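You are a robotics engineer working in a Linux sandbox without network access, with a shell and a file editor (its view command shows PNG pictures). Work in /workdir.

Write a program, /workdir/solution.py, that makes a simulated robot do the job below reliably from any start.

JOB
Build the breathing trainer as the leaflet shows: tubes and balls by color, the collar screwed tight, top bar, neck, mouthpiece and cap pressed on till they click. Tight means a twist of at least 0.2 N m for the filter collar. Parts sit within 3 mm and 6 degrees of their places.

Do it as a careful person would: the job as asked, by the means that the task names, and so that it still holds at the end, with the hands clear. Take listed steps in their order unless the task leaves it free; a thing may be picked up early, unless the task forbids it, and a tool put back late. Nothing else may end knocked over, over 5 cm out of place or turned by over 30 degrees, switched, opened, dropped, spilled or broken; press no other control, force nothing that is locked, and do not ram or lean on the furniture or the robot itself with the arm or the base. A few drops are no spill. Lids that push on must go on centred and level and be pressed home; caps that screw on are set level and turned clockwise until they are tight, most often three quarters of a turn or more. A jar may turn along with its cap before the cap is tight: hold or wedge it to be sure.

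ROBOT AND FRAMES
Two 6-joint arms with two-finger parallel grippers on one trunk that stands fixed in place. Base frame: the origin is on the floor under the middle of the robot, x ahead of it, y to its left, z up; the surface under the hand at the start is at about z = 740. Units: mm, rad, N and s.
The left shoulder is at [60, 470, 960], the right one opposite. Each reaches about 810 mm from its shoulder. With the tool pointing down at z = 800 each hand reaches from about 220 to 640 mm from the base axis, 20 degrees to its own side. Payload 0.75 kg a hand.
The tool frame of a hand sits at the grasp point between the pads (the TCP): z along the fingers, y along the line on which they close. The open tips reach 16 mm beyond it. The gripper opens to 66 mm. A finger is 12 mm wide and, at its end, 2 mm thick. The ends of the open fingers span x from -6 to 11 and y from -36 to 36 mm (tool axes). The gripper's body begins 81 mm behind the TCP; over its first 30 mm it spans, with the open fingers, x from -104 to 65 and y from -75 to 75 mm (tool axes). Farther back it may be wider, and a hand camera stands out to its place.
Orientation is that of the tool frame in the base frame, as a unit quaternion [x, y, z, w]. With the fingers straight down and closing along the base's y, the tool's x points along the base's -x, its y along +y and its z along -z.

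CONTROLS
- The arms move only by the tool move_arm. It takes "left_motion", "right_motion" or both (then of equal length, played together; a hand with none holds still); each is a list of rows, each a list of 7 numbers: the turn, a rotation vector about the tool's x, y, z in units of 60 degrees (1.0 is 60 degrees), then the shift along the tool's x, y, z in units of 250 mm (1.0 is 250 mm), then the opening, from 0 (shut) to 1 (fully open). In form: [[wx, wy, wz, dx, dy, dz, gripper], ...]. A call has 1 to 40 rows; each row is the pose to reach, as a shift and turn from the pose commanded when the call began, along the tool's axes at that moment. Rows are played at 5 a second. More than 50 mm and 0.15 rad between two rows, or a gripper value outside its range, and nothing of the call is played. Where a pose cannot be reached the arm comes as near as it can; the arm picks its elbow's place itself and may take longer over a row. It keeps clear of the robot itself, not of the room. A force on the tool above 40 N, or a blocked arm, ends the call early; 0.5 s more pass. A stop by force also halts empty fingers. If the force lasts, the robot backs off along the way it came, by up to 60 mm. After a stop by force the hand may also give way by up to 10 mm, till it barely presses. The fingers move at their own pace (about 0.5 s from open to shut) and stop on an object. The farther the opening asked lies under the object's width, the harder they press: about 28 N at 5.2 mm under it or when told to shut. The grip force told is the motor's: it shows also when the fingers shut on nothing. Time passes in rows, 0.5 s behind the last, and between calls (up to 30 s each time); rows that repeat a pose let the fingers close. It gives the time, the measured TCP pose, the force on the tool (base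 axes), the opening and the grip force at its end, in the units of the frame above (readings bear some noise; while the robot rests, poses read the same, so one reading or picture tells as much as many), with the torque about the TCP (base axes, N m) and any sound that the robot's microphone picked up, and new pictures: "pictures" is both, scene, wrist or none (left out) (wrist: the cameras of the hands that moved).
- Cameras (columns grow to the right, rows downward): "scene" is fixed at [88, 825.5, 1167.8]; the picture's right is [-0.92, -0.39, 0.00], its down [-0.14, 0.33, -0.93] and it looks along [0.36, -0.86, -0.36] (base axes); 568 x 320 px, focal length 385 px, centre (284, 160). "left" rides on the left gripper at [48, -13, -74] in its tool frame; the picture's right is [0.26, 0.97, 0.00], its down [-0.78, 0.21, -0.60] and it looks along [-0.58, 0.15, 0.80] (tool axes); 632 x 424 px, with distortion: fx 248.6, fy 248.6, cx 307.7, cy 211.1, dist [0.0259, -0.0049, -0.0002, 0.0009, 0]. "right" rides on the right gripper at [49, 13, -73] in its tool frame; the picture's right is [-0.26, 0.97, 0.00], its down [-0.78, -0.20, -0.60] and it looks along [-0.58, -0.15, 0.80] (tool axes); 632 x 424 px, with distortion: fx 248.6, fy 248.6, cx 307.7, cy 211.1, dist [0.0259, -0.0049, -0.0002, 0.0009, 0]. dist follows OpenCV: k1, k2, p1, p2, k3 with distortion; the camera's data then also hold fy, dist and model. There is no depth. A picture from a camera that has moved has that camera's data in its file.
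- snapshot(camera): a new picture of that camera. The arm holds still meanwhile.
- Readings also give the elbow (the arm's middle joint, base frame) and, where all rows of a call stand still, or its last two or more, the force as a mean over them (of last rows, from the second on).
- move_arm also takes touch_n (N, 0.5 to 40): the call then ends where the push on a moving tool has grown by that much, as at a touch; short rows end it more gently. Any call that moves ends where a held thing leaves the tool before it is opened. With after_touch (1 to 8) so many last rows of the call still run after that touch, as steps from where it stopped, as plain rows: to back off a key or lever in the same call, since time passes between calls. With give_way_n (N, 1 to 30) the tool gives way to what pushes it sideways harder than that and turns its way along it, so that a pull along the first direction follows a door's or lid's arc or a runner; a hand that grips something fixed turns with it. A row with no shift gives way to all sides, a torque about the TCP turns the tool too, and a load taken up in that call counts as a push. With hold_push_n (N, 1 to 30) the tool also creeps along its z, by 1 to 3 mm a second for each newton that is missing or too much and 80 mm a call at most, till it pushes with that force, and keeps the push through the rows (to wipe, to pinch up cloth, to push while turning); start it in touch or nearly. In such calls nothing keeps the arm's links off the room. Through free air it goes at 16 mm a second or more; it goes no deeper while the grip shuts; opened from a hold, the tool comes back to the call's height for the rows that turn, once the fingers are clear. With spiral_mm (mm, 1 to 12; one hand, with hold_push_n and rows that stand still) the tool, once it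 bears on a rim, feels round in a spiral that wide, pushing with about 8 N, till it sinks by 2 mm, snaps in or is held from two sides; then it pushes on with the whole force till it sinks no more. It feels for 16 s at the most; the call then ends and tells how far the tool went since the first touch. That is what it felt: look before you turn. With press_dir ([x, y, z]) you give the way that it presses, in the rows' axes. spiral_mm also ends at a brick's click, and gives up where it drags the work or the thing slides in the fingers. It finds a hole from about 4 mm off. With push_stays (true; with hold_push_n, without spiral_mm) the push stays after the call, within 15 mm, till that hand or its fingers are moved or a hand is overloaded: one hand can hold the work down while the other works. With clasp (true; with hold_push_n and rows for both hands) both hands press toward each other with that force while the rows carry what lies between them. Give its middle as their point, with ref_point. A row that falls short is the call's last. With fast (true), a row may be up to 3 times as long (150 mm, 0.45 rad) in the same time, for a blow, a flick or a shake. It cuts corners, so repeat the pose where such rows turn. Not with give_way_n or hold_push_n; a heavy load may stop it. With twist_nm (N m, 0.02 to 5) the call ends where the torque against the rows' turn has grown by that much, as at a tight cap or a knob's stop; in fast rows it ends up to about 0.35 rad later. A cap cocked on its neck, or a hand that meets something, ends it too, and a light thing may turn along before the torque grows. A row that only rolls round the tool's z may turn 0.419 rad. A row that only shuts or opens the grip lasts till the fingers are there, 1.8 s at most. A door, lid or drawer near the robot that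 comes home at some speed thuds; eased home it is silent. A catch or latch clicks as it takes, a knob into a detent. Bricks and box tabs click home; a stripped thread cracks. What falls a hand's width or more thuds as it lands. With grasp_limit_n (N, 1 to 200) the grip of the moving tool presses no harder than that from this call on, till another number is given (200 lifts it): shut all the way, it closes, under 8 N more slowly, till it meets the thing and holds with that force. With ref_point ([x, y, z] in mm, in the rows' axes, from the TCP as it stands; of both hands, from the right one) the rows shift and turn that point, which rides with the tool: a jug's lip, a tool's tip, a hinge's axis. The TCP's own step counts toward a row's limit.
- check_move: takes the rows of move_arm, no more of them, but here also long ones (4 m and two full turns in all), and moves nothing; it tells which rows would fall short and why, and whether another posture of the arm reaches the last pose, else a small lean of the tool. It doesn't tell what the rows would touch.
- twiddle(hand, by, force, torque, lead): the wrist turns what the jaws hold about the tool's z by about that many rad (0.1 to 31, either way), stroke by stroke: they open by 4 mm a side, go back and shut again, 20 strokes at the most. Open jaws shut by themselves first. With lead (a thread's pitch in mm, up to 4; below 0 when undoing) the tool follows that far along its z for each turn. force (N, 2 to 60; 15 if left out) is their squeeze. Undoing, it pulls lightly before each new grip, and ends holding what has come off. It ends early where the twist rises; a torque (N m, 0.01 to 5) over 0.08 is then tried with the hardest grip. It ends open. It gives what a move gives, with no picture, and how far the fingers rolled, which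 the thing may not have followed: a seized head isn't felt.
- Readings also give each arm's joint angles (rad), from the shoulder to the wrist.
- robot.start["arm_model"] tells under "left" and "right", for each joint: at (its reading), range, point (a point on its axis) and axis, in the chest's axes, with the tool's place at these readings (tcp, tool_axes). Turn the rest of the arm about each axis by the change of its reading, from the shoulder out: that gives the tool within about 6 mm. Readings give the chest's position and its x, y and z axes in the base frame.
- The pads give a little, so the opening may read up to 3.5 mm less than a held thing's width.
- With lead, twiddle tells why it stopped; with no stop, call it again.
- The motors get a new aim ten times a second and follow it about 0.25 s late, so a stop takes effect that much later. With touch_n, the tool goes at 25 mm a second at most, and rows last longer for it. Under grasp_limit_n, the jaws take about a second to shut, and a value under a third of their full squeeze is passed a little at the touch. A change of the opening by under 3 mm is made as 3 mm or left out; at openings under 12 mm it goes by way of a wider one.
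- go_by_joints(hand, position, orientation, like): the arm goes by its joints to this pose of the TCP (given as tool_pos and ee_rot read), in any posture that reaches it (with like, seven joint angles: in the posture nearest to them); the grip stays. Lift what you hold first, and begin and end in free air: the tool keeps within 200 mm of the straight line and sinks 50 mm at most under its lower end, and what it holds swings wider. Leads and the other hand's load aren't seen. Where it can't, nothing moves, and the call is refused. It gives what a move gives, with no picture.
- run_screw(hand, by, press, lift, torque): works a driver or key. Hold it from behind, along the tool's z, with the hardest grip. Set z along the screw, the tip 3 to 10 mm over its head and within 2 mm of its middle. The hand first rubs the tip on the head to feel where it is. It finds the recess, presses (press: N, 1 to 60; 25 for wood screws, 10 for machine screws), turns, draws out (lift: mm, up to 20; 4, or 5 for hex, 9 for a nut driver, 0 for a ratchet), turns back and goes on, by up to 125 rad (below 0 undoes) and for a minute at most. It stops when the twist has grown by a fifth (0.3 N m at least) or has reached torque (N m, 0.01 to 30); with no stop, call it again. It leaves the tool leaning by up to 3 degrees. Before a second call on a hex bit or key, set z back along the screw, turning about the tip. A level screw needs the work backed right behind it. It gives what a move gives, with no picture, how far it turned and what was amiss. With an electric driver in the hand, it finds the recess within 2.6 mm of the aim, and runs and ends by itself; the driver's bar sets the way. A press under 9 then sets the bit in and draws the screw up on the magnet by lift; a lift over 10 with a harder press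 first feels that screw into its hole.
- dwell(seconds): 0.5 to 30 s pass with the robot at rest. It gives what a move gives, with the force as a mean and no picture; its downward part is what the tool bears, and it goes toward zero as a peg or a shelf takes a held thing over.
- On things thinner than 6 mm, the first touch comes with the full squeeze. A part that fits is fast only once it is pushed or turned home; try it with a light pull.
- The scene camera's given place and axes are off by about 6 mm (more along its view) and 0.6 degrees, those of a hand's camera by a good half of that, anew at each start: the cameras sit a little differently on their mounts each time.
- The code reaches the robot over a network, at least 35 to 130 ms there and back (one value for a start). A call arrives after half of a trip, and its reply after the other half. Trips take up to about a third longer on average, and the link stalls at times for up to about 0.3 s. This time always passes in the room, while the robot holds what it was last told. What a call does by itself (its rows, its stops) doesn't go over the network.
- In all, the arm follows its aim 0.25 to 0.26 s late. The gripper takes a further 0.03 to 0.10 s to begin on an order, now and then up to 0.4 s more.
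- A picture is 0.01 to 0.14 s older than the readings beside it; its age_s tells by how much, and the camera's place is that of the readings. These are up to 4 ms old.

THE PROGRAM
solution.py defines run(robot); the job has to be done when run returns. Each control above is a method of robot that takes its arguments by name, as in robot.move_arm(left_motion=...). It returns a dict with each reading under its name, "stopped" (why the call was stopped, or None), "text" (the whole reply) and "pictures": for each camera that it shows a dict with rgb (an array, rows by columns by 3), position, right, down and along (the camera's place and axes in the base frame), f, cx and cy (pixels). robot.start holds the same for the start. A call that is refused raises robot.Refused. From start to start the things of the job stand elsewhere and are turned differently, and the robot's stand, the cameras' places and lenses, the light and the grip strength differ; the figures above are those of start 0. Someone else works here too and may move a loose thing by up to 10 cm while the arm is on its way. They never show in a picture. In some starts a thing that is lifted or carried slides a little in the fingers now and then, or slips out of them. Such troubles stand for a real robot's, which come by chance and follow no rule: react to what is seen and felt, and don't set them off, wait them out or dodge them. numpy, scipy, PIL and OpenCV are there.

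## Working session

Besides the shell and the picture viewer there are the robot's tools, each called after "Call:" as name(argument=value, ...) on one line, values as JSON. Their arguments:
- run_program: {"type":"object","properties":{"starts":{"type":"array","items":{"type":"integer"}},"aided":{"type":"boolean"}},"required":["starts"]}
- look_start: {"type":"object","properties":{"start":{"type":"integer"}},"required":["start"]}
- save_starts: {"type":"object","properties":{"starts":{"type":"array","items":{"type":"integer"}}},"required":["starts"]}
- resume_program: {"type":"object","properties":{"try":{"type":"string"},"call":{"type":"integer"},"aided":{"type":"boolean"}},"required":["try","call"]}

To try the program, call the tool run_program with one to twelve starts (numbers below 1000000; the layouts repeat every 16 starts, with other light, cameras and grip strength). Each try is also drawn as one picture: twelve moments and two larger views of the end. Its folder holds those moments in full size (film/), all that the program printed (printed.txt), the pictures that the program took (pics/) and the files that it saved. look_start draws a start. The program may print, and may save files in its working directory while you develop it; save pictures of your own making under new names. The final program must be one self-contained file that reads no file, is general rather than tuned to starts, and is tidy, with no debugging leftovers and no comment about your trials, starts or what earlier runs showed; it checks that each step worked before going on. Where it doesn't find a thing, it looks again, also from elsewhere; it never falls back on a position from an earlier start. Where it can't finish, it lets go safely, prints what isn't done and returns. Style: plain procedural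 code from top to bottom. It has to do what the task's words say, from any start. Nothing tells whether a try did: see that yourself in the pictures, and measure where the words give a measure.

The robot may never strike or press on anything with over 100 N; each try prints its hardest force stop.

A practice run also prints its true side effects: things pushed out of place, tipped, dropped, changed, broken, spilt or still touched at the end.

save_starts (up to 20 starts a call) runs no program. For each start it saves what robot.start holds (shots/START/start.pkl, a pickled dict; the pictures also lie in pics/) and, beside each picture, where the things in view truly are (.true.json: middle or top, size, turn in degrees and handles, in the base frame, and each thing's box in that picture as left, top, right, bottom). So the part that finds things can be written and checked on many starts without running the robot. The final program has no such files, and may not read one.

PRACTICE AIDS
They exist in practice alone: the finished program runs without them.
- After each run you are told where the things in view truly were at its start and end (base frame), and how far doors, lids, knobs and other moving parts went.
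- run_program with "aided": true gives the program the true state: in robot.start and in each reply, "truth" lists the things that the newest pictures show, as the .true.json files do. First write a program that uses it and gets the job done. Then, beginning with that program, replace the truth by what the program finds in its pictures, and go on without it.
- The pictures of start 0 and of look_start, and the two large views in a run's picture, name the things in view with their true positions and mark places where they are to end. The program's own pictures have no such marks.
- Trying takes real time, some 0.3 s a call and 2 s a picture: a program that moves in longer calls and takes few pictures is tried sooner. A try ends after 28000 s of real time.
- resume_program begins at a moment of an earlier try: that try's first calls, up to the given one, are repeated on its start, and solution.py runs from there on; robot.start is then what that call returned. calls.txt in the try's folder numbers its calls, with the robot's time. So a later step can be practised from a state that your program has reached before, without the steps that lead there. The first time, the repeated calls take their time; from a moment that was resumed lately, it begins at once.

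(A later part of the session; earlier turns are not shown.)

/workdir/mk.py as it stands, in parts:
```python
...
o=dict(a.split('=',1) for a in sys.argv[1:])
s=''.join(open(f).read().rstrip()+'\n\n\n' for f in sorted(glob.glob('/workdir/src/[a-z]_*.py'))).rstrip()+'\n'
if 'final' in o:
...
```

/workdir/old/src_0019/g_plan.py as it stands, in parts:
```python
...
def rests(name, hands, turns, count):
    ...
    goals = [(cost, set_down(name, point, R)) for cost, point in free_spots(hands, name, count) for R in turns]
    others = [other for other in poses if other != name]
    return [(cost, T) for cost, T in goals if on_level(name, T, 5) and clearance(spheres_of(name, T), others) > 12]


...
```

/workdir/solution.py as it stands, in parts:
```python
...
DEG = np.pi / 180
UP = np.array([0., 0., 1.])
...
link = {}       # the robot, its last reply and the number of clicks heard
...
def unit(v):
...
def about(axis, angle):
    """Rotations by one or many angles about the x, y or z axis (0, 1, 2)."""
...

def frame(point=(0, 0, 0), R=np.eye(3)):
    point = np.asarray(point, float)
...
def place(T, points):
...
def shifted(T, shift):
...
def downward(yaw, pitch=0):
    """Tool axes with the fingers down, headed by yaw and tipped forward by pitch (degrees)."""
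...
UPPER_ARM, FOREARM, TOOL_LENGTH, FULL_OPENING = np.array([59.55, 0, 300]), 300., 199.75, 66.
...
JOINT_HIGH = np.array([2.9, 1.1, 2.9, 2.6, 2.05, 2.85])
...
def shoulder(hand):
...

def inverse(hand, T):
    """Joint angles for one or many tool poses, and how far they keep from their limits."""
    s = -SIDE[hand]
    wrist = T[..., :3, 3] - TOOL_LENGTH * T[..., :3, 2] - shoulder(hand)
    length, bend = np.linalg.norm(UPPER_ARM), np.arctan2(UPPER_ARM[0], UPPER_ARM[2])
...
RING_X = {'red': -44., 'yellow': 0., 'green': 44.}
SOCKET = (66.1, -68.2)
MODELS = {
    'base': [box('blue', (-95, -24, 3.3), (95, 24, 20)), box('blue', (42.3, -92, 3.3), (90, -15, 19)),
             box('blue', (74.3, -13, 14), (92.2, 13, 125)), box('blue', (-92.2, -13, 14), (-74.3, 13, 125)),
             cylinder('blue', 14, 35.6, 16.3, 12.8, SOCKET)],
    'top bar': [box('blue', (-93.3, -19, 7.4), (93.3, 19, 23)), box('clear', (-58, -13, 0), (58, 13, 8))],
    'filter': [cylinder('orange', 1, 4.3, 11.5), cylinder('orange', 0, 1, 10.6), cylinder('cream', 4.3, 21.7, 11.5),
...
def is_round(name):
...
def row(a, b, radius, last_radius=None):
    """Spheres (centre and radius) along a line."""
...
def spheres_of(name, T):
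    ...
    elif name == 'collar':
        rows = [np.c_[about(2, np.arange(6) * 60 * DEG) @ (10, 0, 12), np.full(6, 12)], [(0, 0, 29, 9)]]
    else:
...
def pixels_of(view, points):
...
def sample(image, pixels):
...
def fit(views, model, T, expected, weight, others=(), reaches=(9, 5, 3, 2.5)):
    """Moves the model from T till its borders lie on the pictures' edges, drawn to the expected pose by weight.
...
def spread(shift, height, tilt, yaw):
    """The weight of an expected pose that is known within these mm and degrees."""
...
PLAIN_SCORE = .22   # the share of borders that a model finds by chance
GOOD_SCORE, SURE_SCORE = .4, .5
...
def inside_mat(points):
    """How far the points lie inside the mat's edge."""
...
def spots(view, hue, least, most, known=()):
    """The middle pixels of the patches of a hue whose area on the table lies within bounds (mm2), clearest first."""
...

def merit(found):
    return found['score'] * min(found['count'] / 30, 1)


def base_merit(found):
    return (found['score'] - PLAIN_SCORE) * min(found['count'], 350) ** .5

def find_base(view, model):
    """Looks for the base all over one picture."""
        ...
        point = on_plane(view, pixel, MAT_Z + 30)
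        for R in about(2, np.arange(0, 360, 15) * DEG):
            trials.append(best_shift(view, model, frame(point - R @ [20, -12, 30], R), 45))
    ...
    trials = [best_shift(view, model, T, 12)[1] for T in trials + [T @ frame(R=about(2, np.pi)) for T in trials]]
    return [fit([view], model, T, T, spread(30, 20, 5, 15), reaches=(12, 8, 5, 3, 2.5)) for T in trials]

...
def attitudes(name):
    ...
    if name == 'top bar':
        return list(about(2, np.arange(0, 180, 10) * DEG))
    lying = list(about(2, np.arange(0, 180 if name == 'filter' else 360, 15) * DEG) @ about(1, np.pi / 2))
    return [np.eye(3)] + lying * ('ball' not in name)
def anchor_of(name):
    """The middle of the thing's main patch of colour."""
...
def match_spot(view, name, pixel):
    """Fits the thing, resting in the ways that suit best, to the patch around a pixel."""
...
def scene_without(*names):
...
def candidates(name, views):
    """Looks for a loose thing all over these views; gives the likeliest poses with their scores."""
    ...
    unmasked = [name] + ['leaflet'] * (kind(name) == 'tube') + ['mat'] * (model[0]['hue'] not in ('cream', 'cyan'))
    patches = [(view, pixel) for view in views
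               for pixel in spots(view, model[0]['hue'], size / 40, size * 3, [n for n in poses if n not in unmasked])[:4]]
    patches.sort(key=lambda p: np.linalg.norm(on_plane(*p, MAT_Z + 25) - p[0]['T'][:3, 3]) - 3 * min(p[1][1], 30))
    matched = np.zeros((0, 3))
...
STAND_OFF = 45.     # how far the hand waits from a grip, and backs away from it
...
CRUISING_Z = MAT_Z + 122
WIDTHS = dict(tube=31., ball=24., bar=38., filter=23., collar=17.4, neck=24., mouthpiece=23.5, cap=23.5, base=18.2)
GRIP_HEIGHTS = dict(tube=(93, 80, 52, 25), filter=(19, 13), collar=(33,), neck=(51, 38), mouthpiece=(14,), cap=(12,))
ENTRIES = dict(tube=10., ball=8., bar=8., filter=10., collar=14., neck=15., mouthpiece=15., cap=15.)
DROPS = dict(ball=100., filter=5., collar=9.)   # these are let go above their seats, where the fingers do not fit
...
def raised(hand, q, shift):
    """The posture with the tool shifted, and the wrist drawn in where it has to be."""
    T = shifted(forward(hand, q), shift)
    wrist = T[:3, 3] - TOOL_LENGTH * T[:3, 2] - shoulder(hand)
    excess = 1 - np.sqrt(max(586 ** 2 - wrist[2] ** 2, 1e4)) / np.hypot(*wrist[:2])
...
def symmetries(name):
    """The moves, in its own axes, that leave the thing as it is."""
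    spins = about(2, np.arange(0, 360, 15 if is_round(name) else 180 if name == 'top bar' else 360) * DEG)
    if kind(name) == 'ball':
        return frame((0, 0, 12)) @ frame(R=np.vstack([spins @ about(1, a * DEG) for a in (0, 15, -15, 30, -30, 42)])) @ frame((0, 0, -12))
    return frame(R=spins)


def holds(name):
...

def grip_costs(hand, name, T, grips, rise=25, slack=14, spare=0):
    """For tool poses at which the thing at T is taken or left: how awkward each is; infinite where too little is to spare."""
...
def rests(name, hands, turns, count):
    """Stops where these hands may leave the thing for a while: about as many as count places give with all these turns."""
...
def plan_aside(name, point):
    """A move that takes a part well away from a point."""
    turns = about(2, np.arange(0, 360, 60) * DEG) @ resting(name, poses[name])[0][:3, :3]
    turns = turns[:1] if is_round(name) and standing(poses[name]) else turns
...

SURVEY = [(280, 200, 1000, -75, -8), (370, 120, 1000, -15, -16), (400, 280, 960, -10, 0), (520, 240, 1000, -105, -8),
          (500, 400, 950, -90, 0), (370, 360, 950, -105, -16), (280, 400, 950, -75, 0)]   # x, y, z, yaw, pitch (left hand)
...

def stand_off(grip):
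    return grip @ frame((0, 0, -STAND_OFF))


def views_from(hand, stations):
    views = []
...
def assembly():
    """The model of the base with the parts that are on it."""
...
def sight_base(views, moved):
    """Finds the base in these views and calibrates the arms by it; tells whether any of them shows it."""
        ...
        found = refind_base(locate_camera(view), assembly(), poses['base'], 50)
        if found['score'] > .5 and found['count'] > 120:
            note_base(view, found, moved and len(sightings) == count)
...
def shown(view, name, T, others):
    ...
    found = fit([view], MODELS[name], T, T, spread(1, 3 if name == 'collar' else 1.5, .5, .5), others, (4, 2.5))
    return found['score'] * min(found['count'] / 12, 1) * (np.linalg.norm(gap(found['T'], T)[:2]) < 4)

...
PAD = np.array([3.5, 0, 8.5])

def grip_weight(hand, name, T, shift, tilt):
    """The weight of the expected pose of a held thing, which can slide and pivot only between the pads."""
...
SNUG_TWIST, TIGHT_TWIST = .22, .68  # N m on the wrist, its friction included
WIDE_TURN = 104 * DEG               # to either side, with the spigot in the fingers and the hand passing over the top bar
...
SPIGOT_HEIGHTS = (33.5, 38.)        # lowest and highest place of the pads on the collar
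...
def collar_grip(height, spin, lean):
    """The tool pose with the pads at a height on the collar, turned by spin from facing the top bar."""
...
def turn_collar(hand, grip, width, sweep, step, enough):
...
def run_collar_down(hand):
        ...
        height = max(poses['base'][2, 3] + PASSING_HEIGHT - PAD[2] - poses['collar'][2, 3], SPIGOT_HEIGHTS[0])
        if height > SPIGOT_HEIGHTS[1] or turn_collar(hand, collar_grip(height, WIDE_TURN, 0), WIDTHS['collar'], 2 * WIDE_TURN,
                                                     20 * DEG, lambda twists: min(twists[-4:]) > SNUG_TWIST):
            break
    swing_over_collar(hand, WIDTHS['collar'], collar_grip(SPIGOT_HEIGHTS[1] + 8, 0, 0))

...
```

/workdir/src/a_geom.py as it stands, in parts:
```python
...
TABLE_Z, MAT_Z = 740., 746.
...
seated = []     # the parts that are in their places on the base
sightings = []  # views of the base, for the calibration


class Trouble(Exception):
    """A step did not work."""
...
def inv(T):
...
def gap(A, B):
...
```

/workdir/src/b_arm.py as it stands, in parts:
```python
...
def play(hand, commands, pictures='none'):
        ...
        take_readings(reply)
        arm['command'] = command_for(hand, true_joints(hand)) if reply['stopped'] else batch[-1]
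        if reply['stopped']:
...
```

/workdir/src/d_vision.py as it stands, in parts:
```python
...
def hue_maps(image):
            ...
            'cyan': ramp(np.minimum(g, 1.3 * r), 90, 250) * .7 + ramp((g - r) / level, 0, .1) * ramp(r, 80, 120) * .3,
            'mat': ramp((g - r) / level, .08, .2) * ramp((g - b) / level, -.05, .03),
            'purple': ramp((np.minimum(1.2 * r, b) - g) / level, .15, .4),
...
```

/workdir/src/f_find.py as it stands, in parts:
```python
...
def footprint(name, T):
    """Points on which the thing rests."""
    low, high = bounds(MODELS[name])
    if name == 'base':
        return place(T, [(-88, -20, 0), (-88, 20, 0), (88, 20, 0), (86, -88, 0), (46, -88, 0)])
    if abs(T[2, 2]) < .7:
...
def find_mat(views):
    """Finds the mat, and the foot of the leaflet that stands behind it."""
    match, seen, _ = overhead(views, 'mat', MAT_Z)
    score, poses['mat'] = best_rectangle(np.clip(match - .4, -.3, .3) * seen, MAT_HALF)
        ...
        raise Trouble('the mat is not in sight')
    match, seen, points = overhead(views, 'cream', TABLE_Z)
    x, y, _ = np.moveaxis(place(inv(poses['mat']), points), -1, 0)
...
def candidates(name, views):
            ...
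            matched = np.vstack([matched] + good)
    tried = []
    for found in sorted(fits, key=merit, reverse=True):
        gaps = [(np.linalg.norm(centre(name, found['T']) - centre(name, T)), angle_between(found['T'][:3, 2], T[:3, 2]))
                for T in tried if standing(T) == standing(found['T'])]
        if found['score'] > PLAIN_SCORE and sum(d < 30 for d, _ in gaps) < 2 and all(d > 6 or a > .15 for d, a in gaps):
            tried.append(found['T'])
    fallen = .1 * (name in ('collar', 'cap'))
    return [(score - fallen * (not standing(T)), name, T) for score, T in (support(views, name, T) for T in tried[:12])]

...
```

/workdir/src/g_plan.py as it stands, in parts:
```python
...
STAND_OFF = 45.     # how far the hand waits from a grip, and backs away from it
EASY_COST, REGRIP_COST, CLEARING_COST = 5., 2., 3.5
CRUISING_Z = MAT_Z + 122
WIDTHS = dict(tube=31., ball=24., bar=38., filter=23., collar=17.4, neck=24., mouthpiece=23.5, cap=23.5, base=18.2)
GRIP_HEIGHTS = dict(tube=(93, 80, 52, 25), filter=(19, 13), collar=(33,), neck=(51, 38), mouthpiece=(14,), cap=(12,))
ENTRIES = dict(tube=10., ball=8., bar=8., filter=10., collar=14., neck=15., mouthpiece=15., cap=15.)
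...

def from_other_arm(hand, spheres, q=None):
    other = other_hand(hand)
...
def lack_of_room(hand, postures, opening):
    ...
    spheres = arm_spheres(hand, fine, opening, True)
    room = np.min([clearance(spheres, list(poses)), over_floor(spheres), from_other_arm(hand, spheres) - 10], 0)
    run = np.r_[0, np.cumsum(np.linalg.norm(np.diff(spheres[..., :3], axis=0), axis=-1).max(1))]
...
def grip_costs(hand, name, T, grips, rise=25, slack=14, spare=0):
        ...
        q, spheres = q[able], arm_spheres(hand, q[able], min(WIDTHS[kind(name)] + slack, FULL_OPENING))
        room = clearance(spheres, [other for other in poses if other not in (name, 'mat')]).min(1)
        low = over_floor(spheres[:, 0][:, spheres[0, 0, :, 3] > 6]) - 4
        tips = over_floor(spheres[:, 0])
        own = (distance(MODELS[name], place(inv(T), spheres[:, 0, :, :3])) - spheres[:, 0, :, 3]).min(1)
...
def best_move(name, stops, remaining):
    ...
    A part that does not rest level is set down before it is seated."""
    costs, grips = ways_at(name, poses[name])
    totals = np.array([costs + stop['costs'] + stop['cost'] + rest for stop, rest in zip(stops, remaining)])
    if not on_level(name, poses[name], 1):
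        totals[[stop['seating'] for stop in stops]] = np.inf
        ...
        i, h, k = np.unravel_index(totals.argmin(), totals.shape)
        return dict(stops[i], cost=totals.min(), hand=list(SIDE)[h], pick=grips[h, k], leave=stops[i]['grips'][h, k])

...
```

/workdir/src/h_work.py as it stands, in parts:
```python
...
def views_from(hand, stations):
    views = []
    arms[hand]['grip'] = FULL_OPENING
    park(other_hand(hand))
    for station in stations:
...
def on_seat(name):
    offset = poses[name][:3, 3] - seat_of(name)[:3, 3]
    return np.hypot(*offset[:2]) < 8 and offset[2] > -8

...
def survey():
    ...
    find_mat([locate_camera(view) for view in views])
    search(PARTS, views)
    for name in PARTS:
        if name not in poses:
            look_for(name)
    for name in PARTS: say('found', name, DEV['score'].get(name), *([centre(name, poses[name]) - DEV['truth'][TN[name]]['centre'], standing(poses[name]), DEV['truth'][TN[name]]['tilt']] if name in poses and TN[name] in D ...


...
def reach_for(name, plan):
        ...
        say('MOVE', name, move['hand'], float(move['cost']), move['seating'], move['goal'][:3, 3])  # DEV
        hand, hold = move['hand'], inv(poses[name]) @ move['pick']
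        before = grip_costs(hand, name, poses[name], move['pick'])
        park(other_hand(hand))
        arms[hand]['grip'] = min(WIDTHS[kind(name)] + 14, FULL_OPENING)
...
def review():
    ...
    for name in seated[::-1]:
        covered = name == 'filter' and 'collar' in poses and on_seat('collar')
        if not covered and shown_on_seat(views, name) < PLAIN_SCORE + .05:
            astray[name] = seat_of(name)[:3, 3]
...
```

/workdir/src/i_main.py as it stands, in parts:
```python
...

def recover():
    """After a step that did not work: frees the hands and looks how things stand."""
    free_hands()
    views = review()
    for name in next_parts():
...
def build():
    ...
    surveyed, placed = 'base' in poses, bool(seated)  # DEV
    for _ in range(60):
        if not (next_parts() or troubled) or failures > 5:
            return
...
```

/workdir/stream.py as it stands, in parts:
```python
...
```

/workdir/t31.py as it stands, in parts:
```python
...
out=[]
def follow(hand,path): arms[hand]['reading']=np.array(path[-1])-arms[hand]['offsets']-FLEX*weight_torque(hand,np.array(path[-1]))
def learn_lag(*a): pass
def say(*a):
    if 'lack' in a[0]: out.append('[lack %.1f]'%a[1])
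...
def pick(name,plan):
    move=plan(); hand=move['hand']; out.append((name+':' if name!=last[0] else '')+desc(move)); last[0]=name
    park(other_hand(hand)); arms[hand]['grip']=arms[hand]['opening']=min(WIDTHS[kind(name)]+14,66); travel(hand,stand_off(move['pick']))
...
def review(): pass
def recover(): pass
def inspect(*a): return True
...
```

```bash
cd /workdir && cat > /tmp/e.py <<'EOF'
exec(open('/workdir/sub.py').read())
sub('d_vision.py',"ramp((g - r) / level, .08, .2)","ramp((g - r) / level, .04, .14)")
between('f_find.py',"    match, seen, _ = overhead(views, 'mat', MAT_Z)","    match, seen, points = overhead(views, 'cream'","""    match, seen, points = overhead(views, 'mat', MAT_Z)
    in_reach = (points[..., 0] < 700) & (np.abs(points[..., 1]) < 250)
    score, T = best_rectangle(np.clip(match - .3, -.2, .2) * seen, MAT_HALF, in_reach)
    if score < .03:
        raise Trouble('the mat is not in sight')
    poses['mat'] = T
""")
# the robot's own stand
sub('g_plan.py',"def from_other_arm(",'''def from_stand(hand, q):
    """How much farther the hand keeps from the robot's own stand than the arm's controller demands."""
    spheres = carried(forward(hand, q - arms[hand]['offsets']), hand_spheres(FULL_OPENING))
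    return (np.linalg.norm(np.maximum(spheres[..., [0, 2]] - STAND_EDGE, 0), axis=-1) - spheres[..., 3]).min(-1) - 15


def from_other_arm(''')
sub('g_plan.py',"CRUISING_Z = MAT_Z + 122\n","CRUISING_Z = MAT_Z + 122\nSTAND_EDGE = (170, 830)     # x and z of the front edge of the robot's stand\n")
sub('g_plan.py',"from_other_arm(hand, spheres) - 10], 0)","from_other_arm(hand, spheres) - 10,\n                   from_stand(hand, fine) + 10], 0)")
sub('g_plan.py',"""        room = clearance(spheres, [other for other in poses if other not in (name, 'mat')]).min(1)
""","""        room = clearance(spheres, [other for other in poses if other not in (name, 'mat')])
        room = np.minimum(room, from_stand(hand, q)).min(1)
""")
between('b_arm.py',"        arm['command'] = command_for(hand, true_joints(hand)) if reply['stopped']","\n\ndef follow","""        short = hand + ' hand out of reach' in reply['text']
        arm['command'] = command_for(hand, true_joints(hand)) if reply['stopped'] or short else batch[-1]
        if reply['stopped']:
            raise Trouble('the %s arm was stopped: %s' % (hand, reply['stopped']))
        if short and np.linalg.norm(gap(forward(hand, batch[-1]), forward(hand, arm['command']))[:3]) > 20:
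            raise Trouble('the %s arm fell short' % hand)
""")
sub('h_work.py',"""        covered = name == 'filter' and 'collar' in poses and on_seat('collar')
        if not covered and""","""        shut_in = on_seat('collar') if name == 'filter' else kind(name) == 'ball' and 'top bar' in seated
        if not shut_in and""")
sub('h_work.py',"""    offset = poses[name][:3, 3] - seat_of(name)[:3, 3]
    return np.hypot""","""    if name not in poses:
        return False
    offset = poses[name][:3, 3] - seat_of(name)[:3, 3]
    return np.hypot""")
sub('h_work.py',"    views = []\n    poses.clear()\n","    views = []\n")
sub('h_work.py',"""    search(PARTS, views)
    for name in PARTS:
""","""    loose = [name for name in PARTS if not on_seat(name)]
    search(loose, views)
    for name in loose:
""")
# vary the hold after a try
sub('a_geom.py',"sightings = []  # views of the base, for the calibration\n","sightings = []  # views of the base, for the calibration\ntried = []      # the holds that have been tried: thing, hand and way to hold\n")
sub('g_plan.py',"""    costs, grips = ways_at(name, poses[name])
    totals""","""    costs, grips = ways_at(name, poses[name])
    costs += [[RETRY_COST * tried.count((name, h, k)) for k in range(costs.shape[1])] for h in range(len(SIDE))]
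    totals""")
sub('g_plan.py',"hand=list(SIDE)[h], pick=grips[h, k], leave=stops[i]['grips'][h, k])","hand=list(SIDE)[h], way=(name, h, k), pick=grips[h, k],\n                    leave=stops[i]['grips'][h, k])")
sub('g_plan.py',"EASY_COST, REGRIP_COST, CLEARING_COST = 5., 2., 3.5","EASY_COST, REGRIP_COST, CLEARING_COST, RETRY_COST = 5., 2., 3.5, 1.")
sub('h_work.py',"""        hand, hold = move['hand'], inv(poses[name]) @ move['pick']
""","""        hand, hold = move['hand'], inv(poses[name]) @ move['pick']
        tried.append(move['way'])
""")
sub('f_find.py',"    tried = []\n","    kept = []\n")
sub('f_find.py',"for T in tried if","for T in kept if")
sub('f_find.py',"tried.append(found","kept.append(found")
sub('f_find.py',"in tried[:12]","in kept[:12]")
sub('i_main.py','''def recover():
    """After a step that did not work: frees the hands and looks how things stand."""
    free_hands()
''','''def recover(thoroughly):
    """After a step that did not work: frees the hands and looks how things stand."""
    free_hands()
    if thoroughly:
        survey()
''')
sub('i_main.py',"                recover()","                recover(failures % 3 == 0)")
sub('i_main.py',"range(60)","range(80)")
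sub('i_main.py',"failures > 5","failures > 7")
s=open('/workdir/t31.py').read().replace("def recover(): pass","def recover(*a): pass").replace("    move=plan(); hand","    move=plan(); tried.append(move['way']); hand")
open('/workdir/t31.py','w').write(s)
EOF
python /tmp/e.py && time ./par.sh t31.py 023_start80:456 023_start89 023_start82 023_start91 2>&1 | tail -20; ./par.sh t33.py 023_start86 023_start82 2>&1 | tail
```

```text
023_start80 25 s; left [] base [334.  46.] -30 moves 6 
    neck:r5.0 r0.0 mouthpiece:r7.5 r5.4 r0.7 cap:r0.7
023_start82 70 s; left [] base [342.  16.] -10 moves 18 
    base:r6.0 red tube:l2.2 l0.5 yellow tube:l0.2 green tube:l0.5 red ball:l2.1 yellow ball:l2.1 green ball:l3.0 top bar:l0.6 filter:r2.9 collar:r2.0 r1.0 neck:r4.7 r0.0 mouthpiece:r7.5 r5.4 r0.6 cap:r0.8
023_start89 116 s; left [] base [316.  68.] -50 moves 16 
    base:l0.1 yellow tube:l0.0 green tube:l0.0 red tube:l7.3 l4.7 l0.0 red ball:l2.1 yellow ball:l2.2 green ball:l2.1 top bar:l1.2 filter:r2.6 collar:r0.0 neck:r5.9 r0.0 mouthpiece:r0.7 cap:r0.7
023_start91 97 s; left [] base [346.  16.] -10 moves 18 
    base:r6.8 red tube:l0.5 yellow tube:l2.6 l0.0 green tube:l0.5 red ball:l2.1 yellow ball:l2.1 green ball:l3.0 top bar:l0.6 filter:r9.7 r7.3 r2.6 collar:r0.0 neck:r0.0 mouthpiece:r7.5 r5.4 r0.6 cap:r1.1
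023_start86 71 s gains [array([105.,  99.,  96.]), array([ 99.,  99., 103.])] leaflet 0.54 [692.  -50.1] [788.0, -36.0, 873.0] mat [466. -20.] [470.0, -20.0, 745.0] 
   [80, 97, 68, 70, 67, 82, 74, 79, 0, 66, 82, 59, 68, 67, 77, 68, 75, 81, 75, 75] 
   redtube 50 ERR[74.5 17.5 -9.8], yellowtube 74, greentube 68, redball 92, yellowball 72, greenball 79, topbar 85, filter 67, collar 79, neck 68, mouthpiece 83, cap 72
023_start82 71 s gains [array([100., 100., 104.]), array([ 93.,  99., 112.])] leaflet 0.53 [604.  -30.4] [698.0, -28.0, 873.0] mat [372. -20.] [370.0, -20.0, 745.0] 
   [85, 73, 72, 69, 72, 74, 75, 69, 60, 64, 61, 55, 66, 68, 78, 69, 76, 65, 71, 67] 
   redtube 74, yellowtube 78, greentube 75, redball 88, yellowball 84, greenball 84, topbar 71, filter 84, collar 80, neck 78, mouthpiece 84, cap 78
real	3m16.400s
user	5m7.598s
sys	0m3.863s
```

```bash
cd /workdir && ./mk.py final=1 && wc solution.py && awk 'length>120 {print NR": "length": "$0}' solution.py; python -m pyflakes --version; python -m black --version; python -m pycodestyle --version
```

```text
 2029 12955 97901 solution.py
177: 130:     link['clicks'] += any(line.startswith('heard') and ('snap' in line or 'click' in line) for line in reply['text'].splitlines())
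403: 126:         rows = [row((-84, y, 11), (84, y, 11), 11) for y in (-14, 14)] + [row((x, 0, 20), (x, 0, 115), 13) for x in (-83, 83)]
482: 122:     for hue, chroma in (('red', r - np.maximum(g, b)), ('yellow', np.minimum(r, g) - b), ('green', g - np.maximum(r, b))):
554: 122:                 a, b = (solid['low'][k] - origin[k]) / directions[:, k], (solid['high'][k] - origin[k]) / directions[:, k]
591: 128:                     pieces.append((mid + out * half + run, axes[k], solid['rounding'] * (normal * np.sign(normal @ out) - out)))
601: 126:             pieces += [(mid + radius * ring + end * half[2] * UP, tangents, 0) for end in ((1, -1) if half[2] > .3 else (1,))]
730: 124:     colours = np.vstack([sample(view['image'], pixels_of(view, points))[sample(view['free'], pixels_of(view, points)) > .99]
895: 125:         _, labels, stats, middles = cv2.connectedComponentsWithStats(cv2.morphologyEx(mask, cv2.MORPH_OPEN, np.ones((2, 2))))
899: 123:         for i in np.flatnonzero((areas > least) & (areas < most) & (np.abs(points[:, :2] - (520, 0)) < (380, 600)).all(1)):
905: 131:                 found.append(((values[patch].mean() - np.percentile(values[rim], 70)) * min(areas[i], most / 6) ** .5, middles[i]))
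942: 125:     return max((fit([view], model, T, T, spread(30, 20, 5, 15), reaches=(12, 8, 5, 3, 2.5)) for T in trials), key=base_merit)
975: 126:     """The mean score of a pose in the views that show it, with more weight on the better ones, and the pose they agree on."""
981: 123:             scores.append(max(found['score'] * min(found['count'] / (12 if kind(name) == 'ball' else 20), 1), PLAIN_SCORE))
996: 123:                for pixel in spots(view, model[0]['hue'], size / 40, size * 3, [n for n in poses if n not in unmasked])[:4]]
1029: 123:     found = sorted((c for name in names for c in candidates(name, views) if c[0] > PLAIN_SCORE + .12), key=lambda c: -c[0])
1083: 121:     squares = (mine[..., :3] ** 2).sum(-1)[..., None] + (theirs[:, :3] ** 2).sum(1) - 2 * mine[..., :3] @ theirs[:, :3].T
1096: 130:     return np.clip(inverse(hand, shifted(T, -max(excess, 0) * wrist * [1, 1, 0]))[0], JOINT_LOW, JOINT_HIGH) if shift.any() else q
1114: 132:     lifts = np.clip(CRUISING_Z - (ends[..., 2] - ends[..., 3]).min(1), 0, min(np.linalg.norm(ends[0] - ends[1], axis=1).max(), 130))
1116: 126:     detours += [R @ (far, 0, z) for z, far in ((0, 60), (-50, 70), (-90, 100)) for R in about(2, np.arange(0, 360, 45) * DEG)]
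1132: 124:     yaws, pitches, distances, sights = np.meshgrid(np.arange(-120, 121, 15), np.arange(-24, 25, 8), (250, 300), (-.27, -.5))
1133: 122:     R, sights = downward(yaws.ravel(), pitches.ravel()), unit(np.outer(sights, (1, 0, 0)) + UP) * distances.reshape(-1, 1)
1137: 129:     able = np.flatnonzero((margin > .1) & (np.abs(q[:, 3]) < .8) & (np.abs(q[:, 5]) < 2) & (clearance(spheres, list(poses)) > 30)
1138: 124:                           & ((spheres[..., 2] - spheres[..., 3]).min(1) > CRUISING_Z) & (from_other_arm(hand, spheres) > 40)
1143: 129:         chosen.append(max(able, key=lambda i: np.linalg.norm((q[chosen] - q[i]) * (1, 2, 2, 1, 2, .7), axis=1).min() - costs[i]))
1151: 138:         return frame((0, 0, 12)) @ frame(R=np.vstack([spins @ about(1, a * DEG) for a in (0, 15, -15, 30, -30, 42)])) @ frame((0, 0, -12))
1158: 121:         ways = [((x, 0, 110), spin, lean, 0) for x in (-83.4, 83.4) for spin in (90, 270) for lean in range(-45, 46, 15)]
1165: 128:                 for lean in (0, 10, -10, 20, -20, 32, -32, 45, -45, 60, -60, 75, -75, 90, -90, 105, -105, 120, -120, 135, -135)]
1167: 128:     return np.array([frame(point, downward(spin, lean)) @ pad for point, spin, lean, _ in ways]), np.array([w[3] for w in ways])
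1171: 126:     """For tool poses at which the thing at T is taken or left: how awkward each is; infinite where too little is to spare."""
1173: 132:     stations = np.stack([flat, flat @ frame((0, 0, -STAND_OFF / 2)), flat @ frame((0, 0, -STAND_OFF)), shifted(flat, rise * UP)], 1)
1176: 136:     able = np.flatnonzero((margin.min(1) > .02 + .02 * spare) & (upright > .55 + .01 * spare) & (np.abs(q[:, 0, 3]) < 1.7 - .03 * spare)
1250: 125:     room = np.min([clearance(np.c_[points[:, :2], 0 * points[:, :2] + (height, 0)][:, None], [n for n in poses if n != name])
1253: 134:     costs = np.where((np.abs(inside_mat(points)) > min(size, 20)) & (room > min(size + 4, 45)) & (points[:, 0] > 270) & (reach < 620),
1267: 123:     """Stops where these hands may leave the thing for a while: about as many as count places give with all these turns."""
1290: 122:     lying = about(2, np.arange(0, 360, 30) * DEG) @ about(1, np.pi / 2) if is_round(name) and kind(name) != 'ball' else []
1302: 137:     stops = [stop for hand in SIDE for stop in rests(name, [hand], turns, 6) if np.linalg.norm(centre(name, stop['goal']) - point) > 200]
1344: 123:           (500, 400, 950, -90, 0), (370, 360, 950, -105, -16), (280, 400, 950, -75, 0)]   # x, y, z, yaw, pitch (left hand)
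1387: 127:     return views_from(hand, [frame((x, s * y, z), downward(s * yaw, pitch)) for x, y, z, yaw, pitch in np.add(SURVEY, change)])
1427: 133:     fits = [(found, view) for view in views for found in find_base(view, assembly()) if found['score'] > .5 and found['count'] > 120]
1432: 140:     return sight_base(sorted(views, key=lambda view: (view['hand'] != best['hand'], np.abs(view['reading'] - best['reading']).sum())), True)
1489: 122:     """Looks for a loose part, first round the place where it was, then all over the table; gives how well it was seen."""
1518: 136:     starts = [T, poses[name]] + [f['T'] for f in (match_spot(view, name, pixels_of(view, place(T, anchor_of(name)))) if anyhow else [])]
1554: 137:     return axes.T @ np.diag(1 / np.square([shift, .25, shift, .4 * DEG, (.01 if kind(name) == 'ball' else tilt) * DEG, .4 * DEG])) @ axes
1564: 127:     pivot = (np.sign(local[0]) * 83.4, 0, local[2]) if name == 'base' else local * ((0, 0, 1) if is_round(name) else (1, 0, 1))
1586: 122:         found = fit([view], MODELS[name], T, T, grip_weight(hand, name, T, 1.5, 2), scene_without(name), (7, 4, 2.5, 2.5))
1760: 123:     """Looks the assembly over from all sides. A part that is seen not in its place but elsewhere counts as loose again."""
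1778: 122: WIDE_TURN = 104 * DEG               # to either side, with the spigot in the fingers and the hand passing over the top bar
1779: 125: NARROW_TURN = 30 * DEG              # to either side, with the body in the fingers and the hand leaning away from the top bar
1811: 121:     return frame(poses['collar'][:3, 3] + height * UP, about(2, heading + spin) @ downward(90, lean / DEG)) @ frame(-PAD)
1817: 128:     found = max((fit([view], MODELS['collar'], T, T, spread(2, 2, .5, .5), scene_without('collar')) for T in starts), key=merit)
1860: 126:         if height > SPIGOT_HEIGHTS[1] or turn_collar(hand, collar_grip(height, WIDE_TURN, 0), WIDTHS['collar'], 2 * WIDE_TURN,
python3.13: No module named pyflakes
python3.13: No module named black
python3.13: No module named pycodestyle
```

```bash
cd /workdir && cp -r src old/src_pretidy && cat > /tmp/e.py <<'EOF'
import glob
def rep(a,b):
    hits=[f for f in glob.glob('/workdir/src/[a-z]_*.py') if a in open(f).read()]
    assert len(hits)==1 and open(hits[0]).read().count(a)==1,(hits,a)
    s=open(hits[0]).read(); open(hits[0],'w').write(s.replace(a,b))
rep("""    link['clicks'] += any(line.startswith('heard') and ('snap' in line or 'click' in line) for line in reply['text'].splitlines())
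""","""    sounds = ' '.join(line for line in reply['text'].splitlines() if line.startswith('heard'))
    link['clicks'] += 'snap' in sounds or 'click' in sounds
""")
rep("for y in (-14, 14)] + [row((x, 0, 20)","for y in (-14, 14)]\n        rows += [row((x, 0, 20)")
rep("""    for hue, chroma in (('red', r - np.maximum(g, b)), ('yellow', np.minimum(r, g) - b), ('green', g - np.maximum(r, b))):
""","""    chromas = dict(red=r - np.maximum(g, b), yellow=np.minimum(r, g) - b, green=g - np.maximum(r, b))
    for hue, chroma in chromas.items():
""")
rep("a, b = (solid['low'][k] - origin[k]) / directions[:, k], (solid['high'][k] - origin[k]) / directions[:, k]","a, b = ((solid[face][k] - origin[k]) / directions[:, k] for face in ('low', 'high'))")
rep("""                    pieces.append((mid + out * half + run, axes[k], solid['rounding'] * (normal * np.sign(normal @ out) - out)))
""","""                    shift = solid['rounding'] * (normal * np.sign(normal @ out) - out)
                    pieces.append((mid + out * half + run, axes[k], shift))
""")
rep("""            pieces += [(mid + radius * ring + end * half[2] * UP, tangents, 0) for end in ((1, -1) if half[2] > .3 else (1,))]
""","""            ends = (1, -1) if half[2] > .3 else (1,)
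            pieces += [(mid + radius * ring + end * half[2] * UP, tangents, 0) for end in ends]
""")
rep("""    colours = np.vstack([sample(view['image'], pixels_of(view, points))[sample(view['free'], pixels_of(view, points)) > .99]
                         for view in views])
""","""    pixels = [pixels_of(view, points) for view in views]
    colours = np.vstack([sample(view['image'], at)[sample(view['free'], at) > .99] for view, at in zip(views, pixels)])
""")
rep("""        _, labels, stats, middles = cv2.connectedComponentsWithStats(cv2.morphologyEx(mask, cv2.MORPH_OPEN, np.ones((2, 2))))
""","""        mask = cv2.morphologyEx(mask, cv2.MORPH_OPEN, np.ones((2, 2)))
        _, labels, stats, middles = cv2.connectedComponentsWithStats(mask)
""")
rep("""        for i in np.flatnonzero((areas > least) & (areas < most) & (np.abs(points[:, :2] - (520, 0)) < (380, 600)).all(1)):
""","""        near = (np.abs(points[:, :2] - (520, 0)) < (380, 600)).all(1)
        for i in np.flatnonzero((areas > least) & (areas < most) & near):
""")
rep("""                found.append(((values[patch].mean() - np.percentile(values[rim], 70)) * min(areas[i], most / 6) ** .5, middles[i]))
""","""                contrast = values[patch].mean() - np.percentile(values[rim], 70)
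                found.append((contrast * min(areas[i], most / 6) ** .5, middles[i]))
""")
rep("""def find_base(view, model):""","""def fit_base(view, model, T):
    return fit([view], model, T, T, spread(30, 20, 5, 15), reaches=(12, 8, 5, 3, 2.5))


def find_base(view, model):""")
rep("    return [fit([view], model, T, T, spread(30, 20, 5, 15), reaches=(12, 8, 5, 3, 2.5)) for T in trials]","    return [fit_base(view, model, T) for T in trials]")
rep("max((fit([view], model, T, T, spread(30, 20, 5, 15), reaches=(12, 8, 5, 3, 2.5)) for T in trials), key=base_merit)","max((fit_base(view, model, T) for T in trials), key=base_merit)")
rep("The mean score of a pose in the views that show it, with more weight on the better ones, and the pose they agree on.","The mean score of a pose in the views that show it, the better ones counting more, and the pose they agree on.")
rep("""            scores.append(max(found['score'] * min(found['count'] / (12 if kind(name) == 'ball' else 20), 1), PLAIN_SCORE))
""","""            scores.append(max(merit(found, 12 if kind(name) == 'ball' else 20), PLAIN_SCORE))
""")
rep("""def merit(found):
    return found['score'] * min(found['count'] / 30, 1)
""","""def merit(found, enough=30):
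    \"\"\"The score of a fit, lessened where it rests on too few points.\"\"\"
    return found['score'] * min(found['count'] / enough, 1)
""")
rep("return found['score'] * min(found['count'] / 12, 1) * (np","return merit(found, 12) * (np")
rep("""    patches = [(view, pixel) for view in views
               for pixel in spots(view, model[0]['hue'], size / 40, size * 3, [n for n in poses if n not in unmasked])[:4]]
""","""    known = [other for other in poses if other not in unmasked]
    patches = [(view, pixel) for view in views
               for pixel in spots(view, model[0]['hue'], size / 40, size * 3, known)[:4]]
""")
rep("""    found = sorted((c for name in names for c in candidates(name, views) if c[0] > PLAIN_SCORE + .12), key=lambda c: -c[0])
""","""    found = [c for name in names for c in candidates(name, views) if c[0] > PLAIN_SCORE + .12]
    found.sort(key=lambda c: -c[0])
""")
rep("""    squares = (mine[..., :3] ** 2).sum(-1)[..., None] + (theirs[:, :3] ** 2).sum(1) - 2 * mine[..., :3] @ theirs[:, :3].T
""","""    a, b = mine[..., :3], theirs[:, :3]
    squares = (a ** 2).sum(-1)[..., None] + (b ** 2).sum(1) - 2 * a @ b.T
""")
rep("""    T = shifted(forward(hand, q), shift)
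""","""    if not shift.any():
        return q
    T = shifted(forward(hand, q), shift)
""")
rep("JOINT_LOW, JOINT_HIGH) if shift.any() else q","JOINT_LOW, JOINT_HIGH)")
rep("""    lifts = np.clip(CRUISING_Z - (ends[..., 2] - ends[..., 3]).min(1), 0, min(np.linalg.norm(ends[0] - ends[1], axis=1).max(), 130))
""","""    length = np.linalg.norm(ends[0] - ends[1], axis=1).max()
    lifts = np.clip(CRUISING_Z - (ends[..., 2] - ends[..., 3]).min(1), 0, min(length, 130))
""")
rep("(-90, 100)) for R in about(2, np.arange(0, 360, 45) * DEG)]","(-90, 100)) for R in spins(45)]")
rep("""def frame(point=""","""def spins(step, end=360):
    \"\"\"Rotations about the z axis, so many degrees apart.\"\"\"
    return about(2, np.arange(0, end, step) * DEG)


def frame(point=""")
rep("""    yaws, pitches, distances, sights = np.meshgrid(np.arange(-120, 121, 15), np.arange(-24, 25, 8), (250, 300), (-.27, -.5))
    R, sights = downward(yaws.ravel(), pitches.ravel()), unit(np.outer(sights, (1, 0, 0)) + UP) * distances.reshape(-1, 1)
""","""    yaws, pitches, distances, slants = np.meshgrid(range(-120, 121, 15), range(-24, 25, 8), (250, 300), (-.27, -.5))
    R = downward(yaws.ravel(), pitches.ravel())
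    sights = unit(np.outer(slants, (1, 0, 0)) + UP) * distances.reshape(-1, 1)
""")
rep("""    able = np.flatnonzero((margin > .1) & (np.abs(q[:, 3]) < .8) & (np.abs(q[:, 5]) < 2) & (clearance(spheres, list(poses)) > 30)
                          & ((spheres[..., 2] - spheres[..., 3]).min(1) > CRUISING_Z) & (from_other_arm(hand, spheres) > 40)
                          & (T[:, 0, 3] - TOOL_LENGTH * T[:, 0, 2] > 200))
""","""    easy = (margin > .1) & (np.abs(q[:, 3]) < .8) & (np.abs(q[:, 5]) < 2) & (wrist_of(T)[:, 0] > 200)
    free = (clearance(spheres, list(poses)) > 30) & (from_other_arm(hand, spheres) > 40)
    able = np.flatnonzero(easy & free & ((spheres[..., 2] - spheres[..., 3]).min(1) > CRUISING_Z))
""")
rep("""def inverse(hand, T):""","""def wrist_of(T):
    return T[..., :3, 3] - TOOL_LENGTH * T[..., :3, 2]


def inverse(hand, T):""")
rep("    wrist = T[..., :3, 3] - TOOL_LENGTH * T[..., :3, 2] - shoulder(hand)","    wrist = wrist_of(T) - shoulder(hand)")
rep("    wrist = T[:3, 3] - TOOL_LENGTH * T[:3, 2] - shoulder(hand)","    wrist = wrist_of(T) - shoulder(hand)")
rep("""        chosen.append(max(able, key=lambda i: np.linalg.norm((q[chosen] - q[i]) * (1, 2, 2, 1, 2, .7), axis=1).min() - costs[i]))
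""","""        unlike = np.linalg.norm((q[able, None] - q[chosen]) * (1, 2, 2, 1, 2, .7), axis=2).min(1)
        chosen.append(able[np.argmax(unlike - costs[able])])
""")
rep("""    spins = about(2, np.arange(0, 360, 15 if is_round(name) else 180 if name == 'top bar' else 360) * DEG)
    if kind(name) == 'ball':
        return frame((0, 0, 12)) @ frame(R=np.vstack([spins @ about(1, a * DEG) for a in (0, 15, -15, 30, -30, 42)])) @ frame((0, 0, -12))
    return frame(R=spins)
""","""    if kind(name) == 'ball':
        turns = np.vstack([spins(15) @ about(1, lean * DEG) for lean in (0, 15, -15, 30, -30, 42)])
        return frame((0, 0, 12)) @ frame(R=turns) @ frame((0, 0, -12))
    return frame(R=spins(15 if is_round(name) else 180 if name == 'top bar' else 360))
""")
rep("for spin in (90, 270) for lean in range(-45, 46, 15)]","for spin in (90, 270)\n                for lean in range(-45, 46, 15)]")
rep("for lean in (0, 10, -10, 20, -20, 32, -32, 45, -45, 60, -60, 75, -75, 90, -90, 105, -105, 120, -120, 135, -135)]","for lean in LEANS]")
rep("ENTRIES = dict(","LEANS = [0] + [side * lean for lean in (10, 20, 32, 45, 60, 75, 90, 105, 120, 135) for side in (1, -1)]\nENTRIES = dict(")
rep("""    return np.array([frame(point, downward(spin, lean)) @ pad for point, spin, lean, _ in ways]), np.array([w[3] for w in ways])
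""","""    grips = [frame(point, downward(spin, lean)) @ pad for point, spin, lean, _ in ways]
    return np.array(grips), np.array([way[3] for way in ways])
""")
rep("For tool poses at which the thing at T is taken or left: how awkward each is; infinite where too little is to spare.","How awkward it is to take or leave the thing at T with these tool poses; infinite with too little to spare.")
rep("""    stations = np.stack([flat, flat @ frame((0, 0, -STAND_OFF / 2)), flat @ frame((0, 0, -STAND_OFF)), shifted(flat, rise * UP)], 1)
""","""    stations = np.stack([flat, flat @ frame((0, 0, -STAND_OFF / 2)), stand_off(flat), shifted(flat, rise * UP)], 1)
""")
rep("""def stand_off(grip):
    return grip @ frame((0, 0, -STAND_OFF))


""","")
rep("""def grip_costs(""","""def stand_off(grip):
    return grip @ frame((0, 0, -STAND_OFF))


def grip_costs(""")
rep("""    able = np.flatnonzero((margin.min(1) > .02 + .02 * spare) & (upright > .55 + .01 * spare) & (np.abs(q[:, 0, 3]) < 1.7 - .03 * spare)
                          & (stations[:, 2, 0, 3] - TOOL_LENGTH * flat[:, 0, 2] > 190 + 3 * spare))
""","""    able = np.flatnonzero((margin.min(1) > .02 + .02 * spare) & (np.abs(q[:, 0, 3]) < 1.7 - .03 * spare)
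                          & (upright > .55 + .01 * spare) & (wrist_of(stations)[:, 2, 0] > 190 + 3 * spare))
""")
rep("""    room = np.min([clearance(np.c_[points[:, :2], 0 * points[:, :2] + (height, 0)][:, None], [n for n in poses if n != name])
""","""    others = [other for other in poses if other != name]
    room = np.min([clearance(np.c_[points[:, :2], 0 * points[:, :2] + (height, 0)][:, None], others)
""")
rep("""    costs = np.where((np.abs(inside_mat(points)) > min(size, 20)) & (room > min(size + 4, 45)) & (points[:, 0] > 270) & (reach < 620),
""","""    flat = np.abs(inside_mat(points)) > min(size, 20)
    costs = np.where(flat & (room > min(size + 4, 45)) & (points[:, 0] > 270) & (reach < 620),
""")
rep("Stops where these hands may leave the thing for a while: about as many as count places give with all these turns.","Stops where these hands may leave the thing for a while: about count places, each with all these turns.")
rep("lying = about(2, np.arange(0, 360, 30) * DEG) @","lying = spins(30) @")
rep("turns = about(2, np.arange(0, 360, 60) * DEG) @","turns = spins(60) @")
rep("for R in about(2, np.arange(0, 360, 15) * DEG):","for R in spins(15):")
rep("list(about(2, np.arange(0, 180, 10) * DEG))","list(spins(10, 180))")
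rep("list(about(2, np.arange(0, 180 if name == 'filter' else 360, 15) * DEG) @","list(spins(15, 180 if name == 'filter' else 360) @")
rep("np.c_[about(2, np.arange(6) * 60 * DEG) @","np.c_[spins(60) @")
rep("rests(name, [hand], turns, 6) if np.linalg","rests(name, [hand], turns, 6)\n             if np.linalg")
rep("""SURVEY = [(280, 200""","""# x, y, z, yaw and pitch (degrees) of the left hand; the right hand mirrors them
SURVEY = [(280, 200""")
rep("   # x, y, z, yaw, pitch (left hand)","")
rep("""    return views_from(hand, [frame((x, s * y, z), downward(s * yaw, pitch)) for x, y, z, yaw, pitch in np.add(SURVEY, change)])
""","""    stations = [frame((x, s * y, z), downward(s * yaw, pitch)) for x, y, z, yaw, pitch in np.add(SURVEY, change)]
    return views_from(hand, stations)
""")
rep("for found in find_base(view, assembly()) if found['score'] > .5 and found['count'] > 120]","for found in find_base(view, assembly()) if shows_base(found)]")
rep("        if found['score'] > .5 and found['count'] > 120:","        if shows_base(found):")
rep("""def base_merit(""","""def shows_base(found):
    return found['score'] > SURE_SCORE and found['count'] > 120


def base_merit(""")
rep("""    return sight_base(sorted(views, key=lambda view: (view['hand'] != best['hand'], np.abs(view['reading'] - best['reading']).sum())), True)
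""","""    views = sorted(views, key=lambda v: (v['hand'] != best['hand'], np.abs(v['reading'] - best['reading']).sum()))
    return sight_base(views, True)
""")
rep("Looks for a loose part, first round the place where it was, then all over the table; gives how well it was seen.","Looks for a loose part, first where it was, then all over the table; gives how well it was seen.")
rep("""    starts = [T, poses[name]] + [f['T'] for f in (match_spot(view, name, pixels_of(view, place(T, anchor_of(name)))) if anyhow else [])]
""","""    starts = [T, poses[name]]
    if anyhow:
        starts += [f['T'] for f in match_spot(view, name, pixels_of(view, place(T, anchor_of(name))))]
""")
rep("""    return axes.T @ np.diag(1 / np.square([shift, .25, shift, .4 * DEG, (.01 if kind(name) == 'ball' else tilt) * DEG, .4 * DEG])) @ axes
""","""    tilt = .01 if kind(name) == 'ball' else 2
    return axes.T @ np.diag(1 / np.square([1.5, .25, 1.5, .4 * DEG, tilt * DEG, .4 * DEG])) @ axes
""")
rep("def grip_weight(hand, name, T, shift, tilt):","def grip_weight(hand, name, T):")
rep("grip_weight(hand, name, T, 1.5, 2)","grip_weight(hand, name, T)")
rep("""    pivot = (np.sign(local[0]) * 83.4, 0, local[2]) if name == 'base' else local * ((0, 0, 1) if is_round(name) else (1, 0, 1))
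""","""    along = np.sign(local[0]) * POST_X if name == 'base' else 0 if is_round(name) else local[0]
    pivot = (along, 0, local[2])
""")
rep("for x in (-83.4, 83.4) for spin","for x in (-POST_X, POST_X) for spin")
rep("SOCKET = (66.1, -68.2)\n","SOCKET, POST_X = (66.1, -68.2), 83.4\n")
rep("Looks the assembly over from all sides. A part that is seen not in its place but elsewhere counts as loose again.","Looks the assembly over from all sides. A part that is seen elsewhere, not in its place, is loose again.")
rep("# to either side, with the spigot in the fingers and the hand passing over the top bar","# to either side, by the spigot, with the hand passing over the top bar")
rep("# to either side, with the body in the fingers and the hand leaning away from the top bar","# to either side, by the body, with the hand leaning away from the top bar")
rep("""    return frame(poses['collar'][:3, 3] + height * UP, about(2, heading + spin) @ downward(90, lean / DEG)) @ frame(-PAD)
""","""    R = about(2, heading + spin) @ downward(90, lean / DEG)
    return frame(poses['collar'][:3, 3] + height * UP, R) @ frame(-PAD)
""")
rep("""    found = max((fit([view], MODELS['collar'], T, T, spread(2, 2, .5, .5), scene_without('collar')) for T in starts), key=merit)
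""","""    fits = [fit([view], MODELS['collar'], T, T, spread(2, 2, .5, .5), scene_without('collar')) for T in starts]
    found = max(fits, key=merit)
""")
rep("""        if height > SPIGOT_HEIGHTS[1] or turn_collar(hand, collar_grip(height, WIDE_TURN, 0), WIDTHS['collar'], 2 * WIDE_TURN,
                                                     20 * DEG, lambda twists: min(twists[-4:]) > SNUG_TWIST):
            break
""","""        if height > SPIGOT_HEIGHTS[1]:
            break
        if turn_collar(hand, collar_grip(height, WIDE_TURN, 0), WIDTHS['collar'], 2 * WIDE_TURN, 20 * DEG,
                       lambda twists: min(twists[-4:]) > SNUG_TWIST):
            break
""")
EOF
python /tmp/e.py && ./mk.py final=1 && awk 'length>120 {print NR": "length": "$0}' solution.py; export OMP_NUM_THREADS=1 OPENBLAS_NUM_THREADS=1; (python t31.py 023_start82 2>&1 | tail -3 &  python t33.py 023_start86 2>&1 | tail -4; wait)
python - <<'EOF'
import ast,builtins
src=open('/workdir/solution.py').read(); t=ast.parse(src)
defs={n.name for n in t.body if isinstance(n,(ast.FunctionDef,ast.ClassDef))}
top={x.id for n in t.body if isinstance(n,(ast.Assign,ast.For,ast.AugAssign)) for x in ast.walk(n) if isinstance(x,ast.Name) and isinstance(x.ctx,ast.Store)}
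loads=[x.id for x in ast.walk(t) if isinstance(x,ast.Name) and isinstance(x.ctx,ast.Load)]
print('unused',[d for d in defs|top if d not in loads])
for f in t.body:
    if isinstance(f,ast.FunctionDef):
        st={x.id for x in ast.walk(f) if isinstance(x,ast.Name) and isinstance(x.ctx,ast.Store)}|{a.arg for x in ast.walk(f) if isinstance(x,ast.arguments) for a in x.args}|{x.name for x in ast.walk(f) if isinstance(x,(ast.FunctionDef,ast.ExceptHandler)) and x is not f}
        ld={x.id for x in ast.walk(f) if isinstance(x,ast.Name) and isinstance(x.ctx,ast.Load)}
        und=ld-st-defs-top-set(dir(builtins))-{'np','cv2','Rotation'}
        if und or st-ld-{'_'} or st&defs: print(f.name,'undefined',und,'unused',st-ld-{'_'},'shadows',st&defs)
EOF
```

```text
023_start82 60 s; left [] base [342.  16.] -10 moves 18 
    base:r6.0 red tube:l2.2 l0.5 yellow tube:l0.2 green tube:l0.5 red ball:l2.1 yellow ball:l2.1 green ball:l3.0 top bar:l0.6 filter:r2.9 collar:r2.0 r1.0 neck:r4.7 r0.0 mouthpiece:r7.5 r5.4 r0.6 cap:r0.8
023_start86 65 s gains [array([105.,  99.,  96.]), array([ 99.,  99., 103.])] leaflet 0.54 [692.  -50.1] [788.0, -36.0, 873.0] mat [466. -20.] [470.0, -20.0, 745.0] 
   [80, 97, 68, 70, 67, 82, 74, 79, 0, 66, 82, 59, 68, 67, 77, 68, 75, 81, 75, 75] 
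   redtube 50 ERR[74.5 17.5 -9.8], yellowtube 74, greentube 68, redball 92, yellowball 72, greenball 79, topbar 85, filter 67, collar 79, neck 68, mouthpiece 83, cap 72
unused []
weight_torque undefined set() unused set() shadows {'centre'}
joint_path undefined set() unused set() shadows {'run'}
spheres_of undefined set() unused {'low'} shadows set()
outline undefined set() unused set() shadows {'run'}
footprint undefined set() unused {'low'} shadows set()
scene_without undefined {'names'} unused set() shadows set()
lack_of_room undefined set() unused set() shadows {'run'}
```

```bash
cd /workdir && python - <<'EOF'
exec(open('/workdir/sub.py').read())
sub('c_models.py',"""    low, high = bounds(MODELS[name])
    if name == 'base':
        rows""","""    high = bounds(MODELS[name])[1]
    if name == 'base':
        rows""")
sub('f_find.py',"""    low, high = bounds(MODELS[name])
    if name == 'base':
        return place""","""    high = bounds(MODELS[name])[1]
    if name == 'base':
        return place""")
EOF
./mk.py final=1 && rm -rf old/src_0025 && cp -r src old/src_0025 && cp solution.py old/final_0025.py && md5sum solution.py
```

```text
d37c42c0a833b4c2b44d2b55418521f3  solution.py
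```

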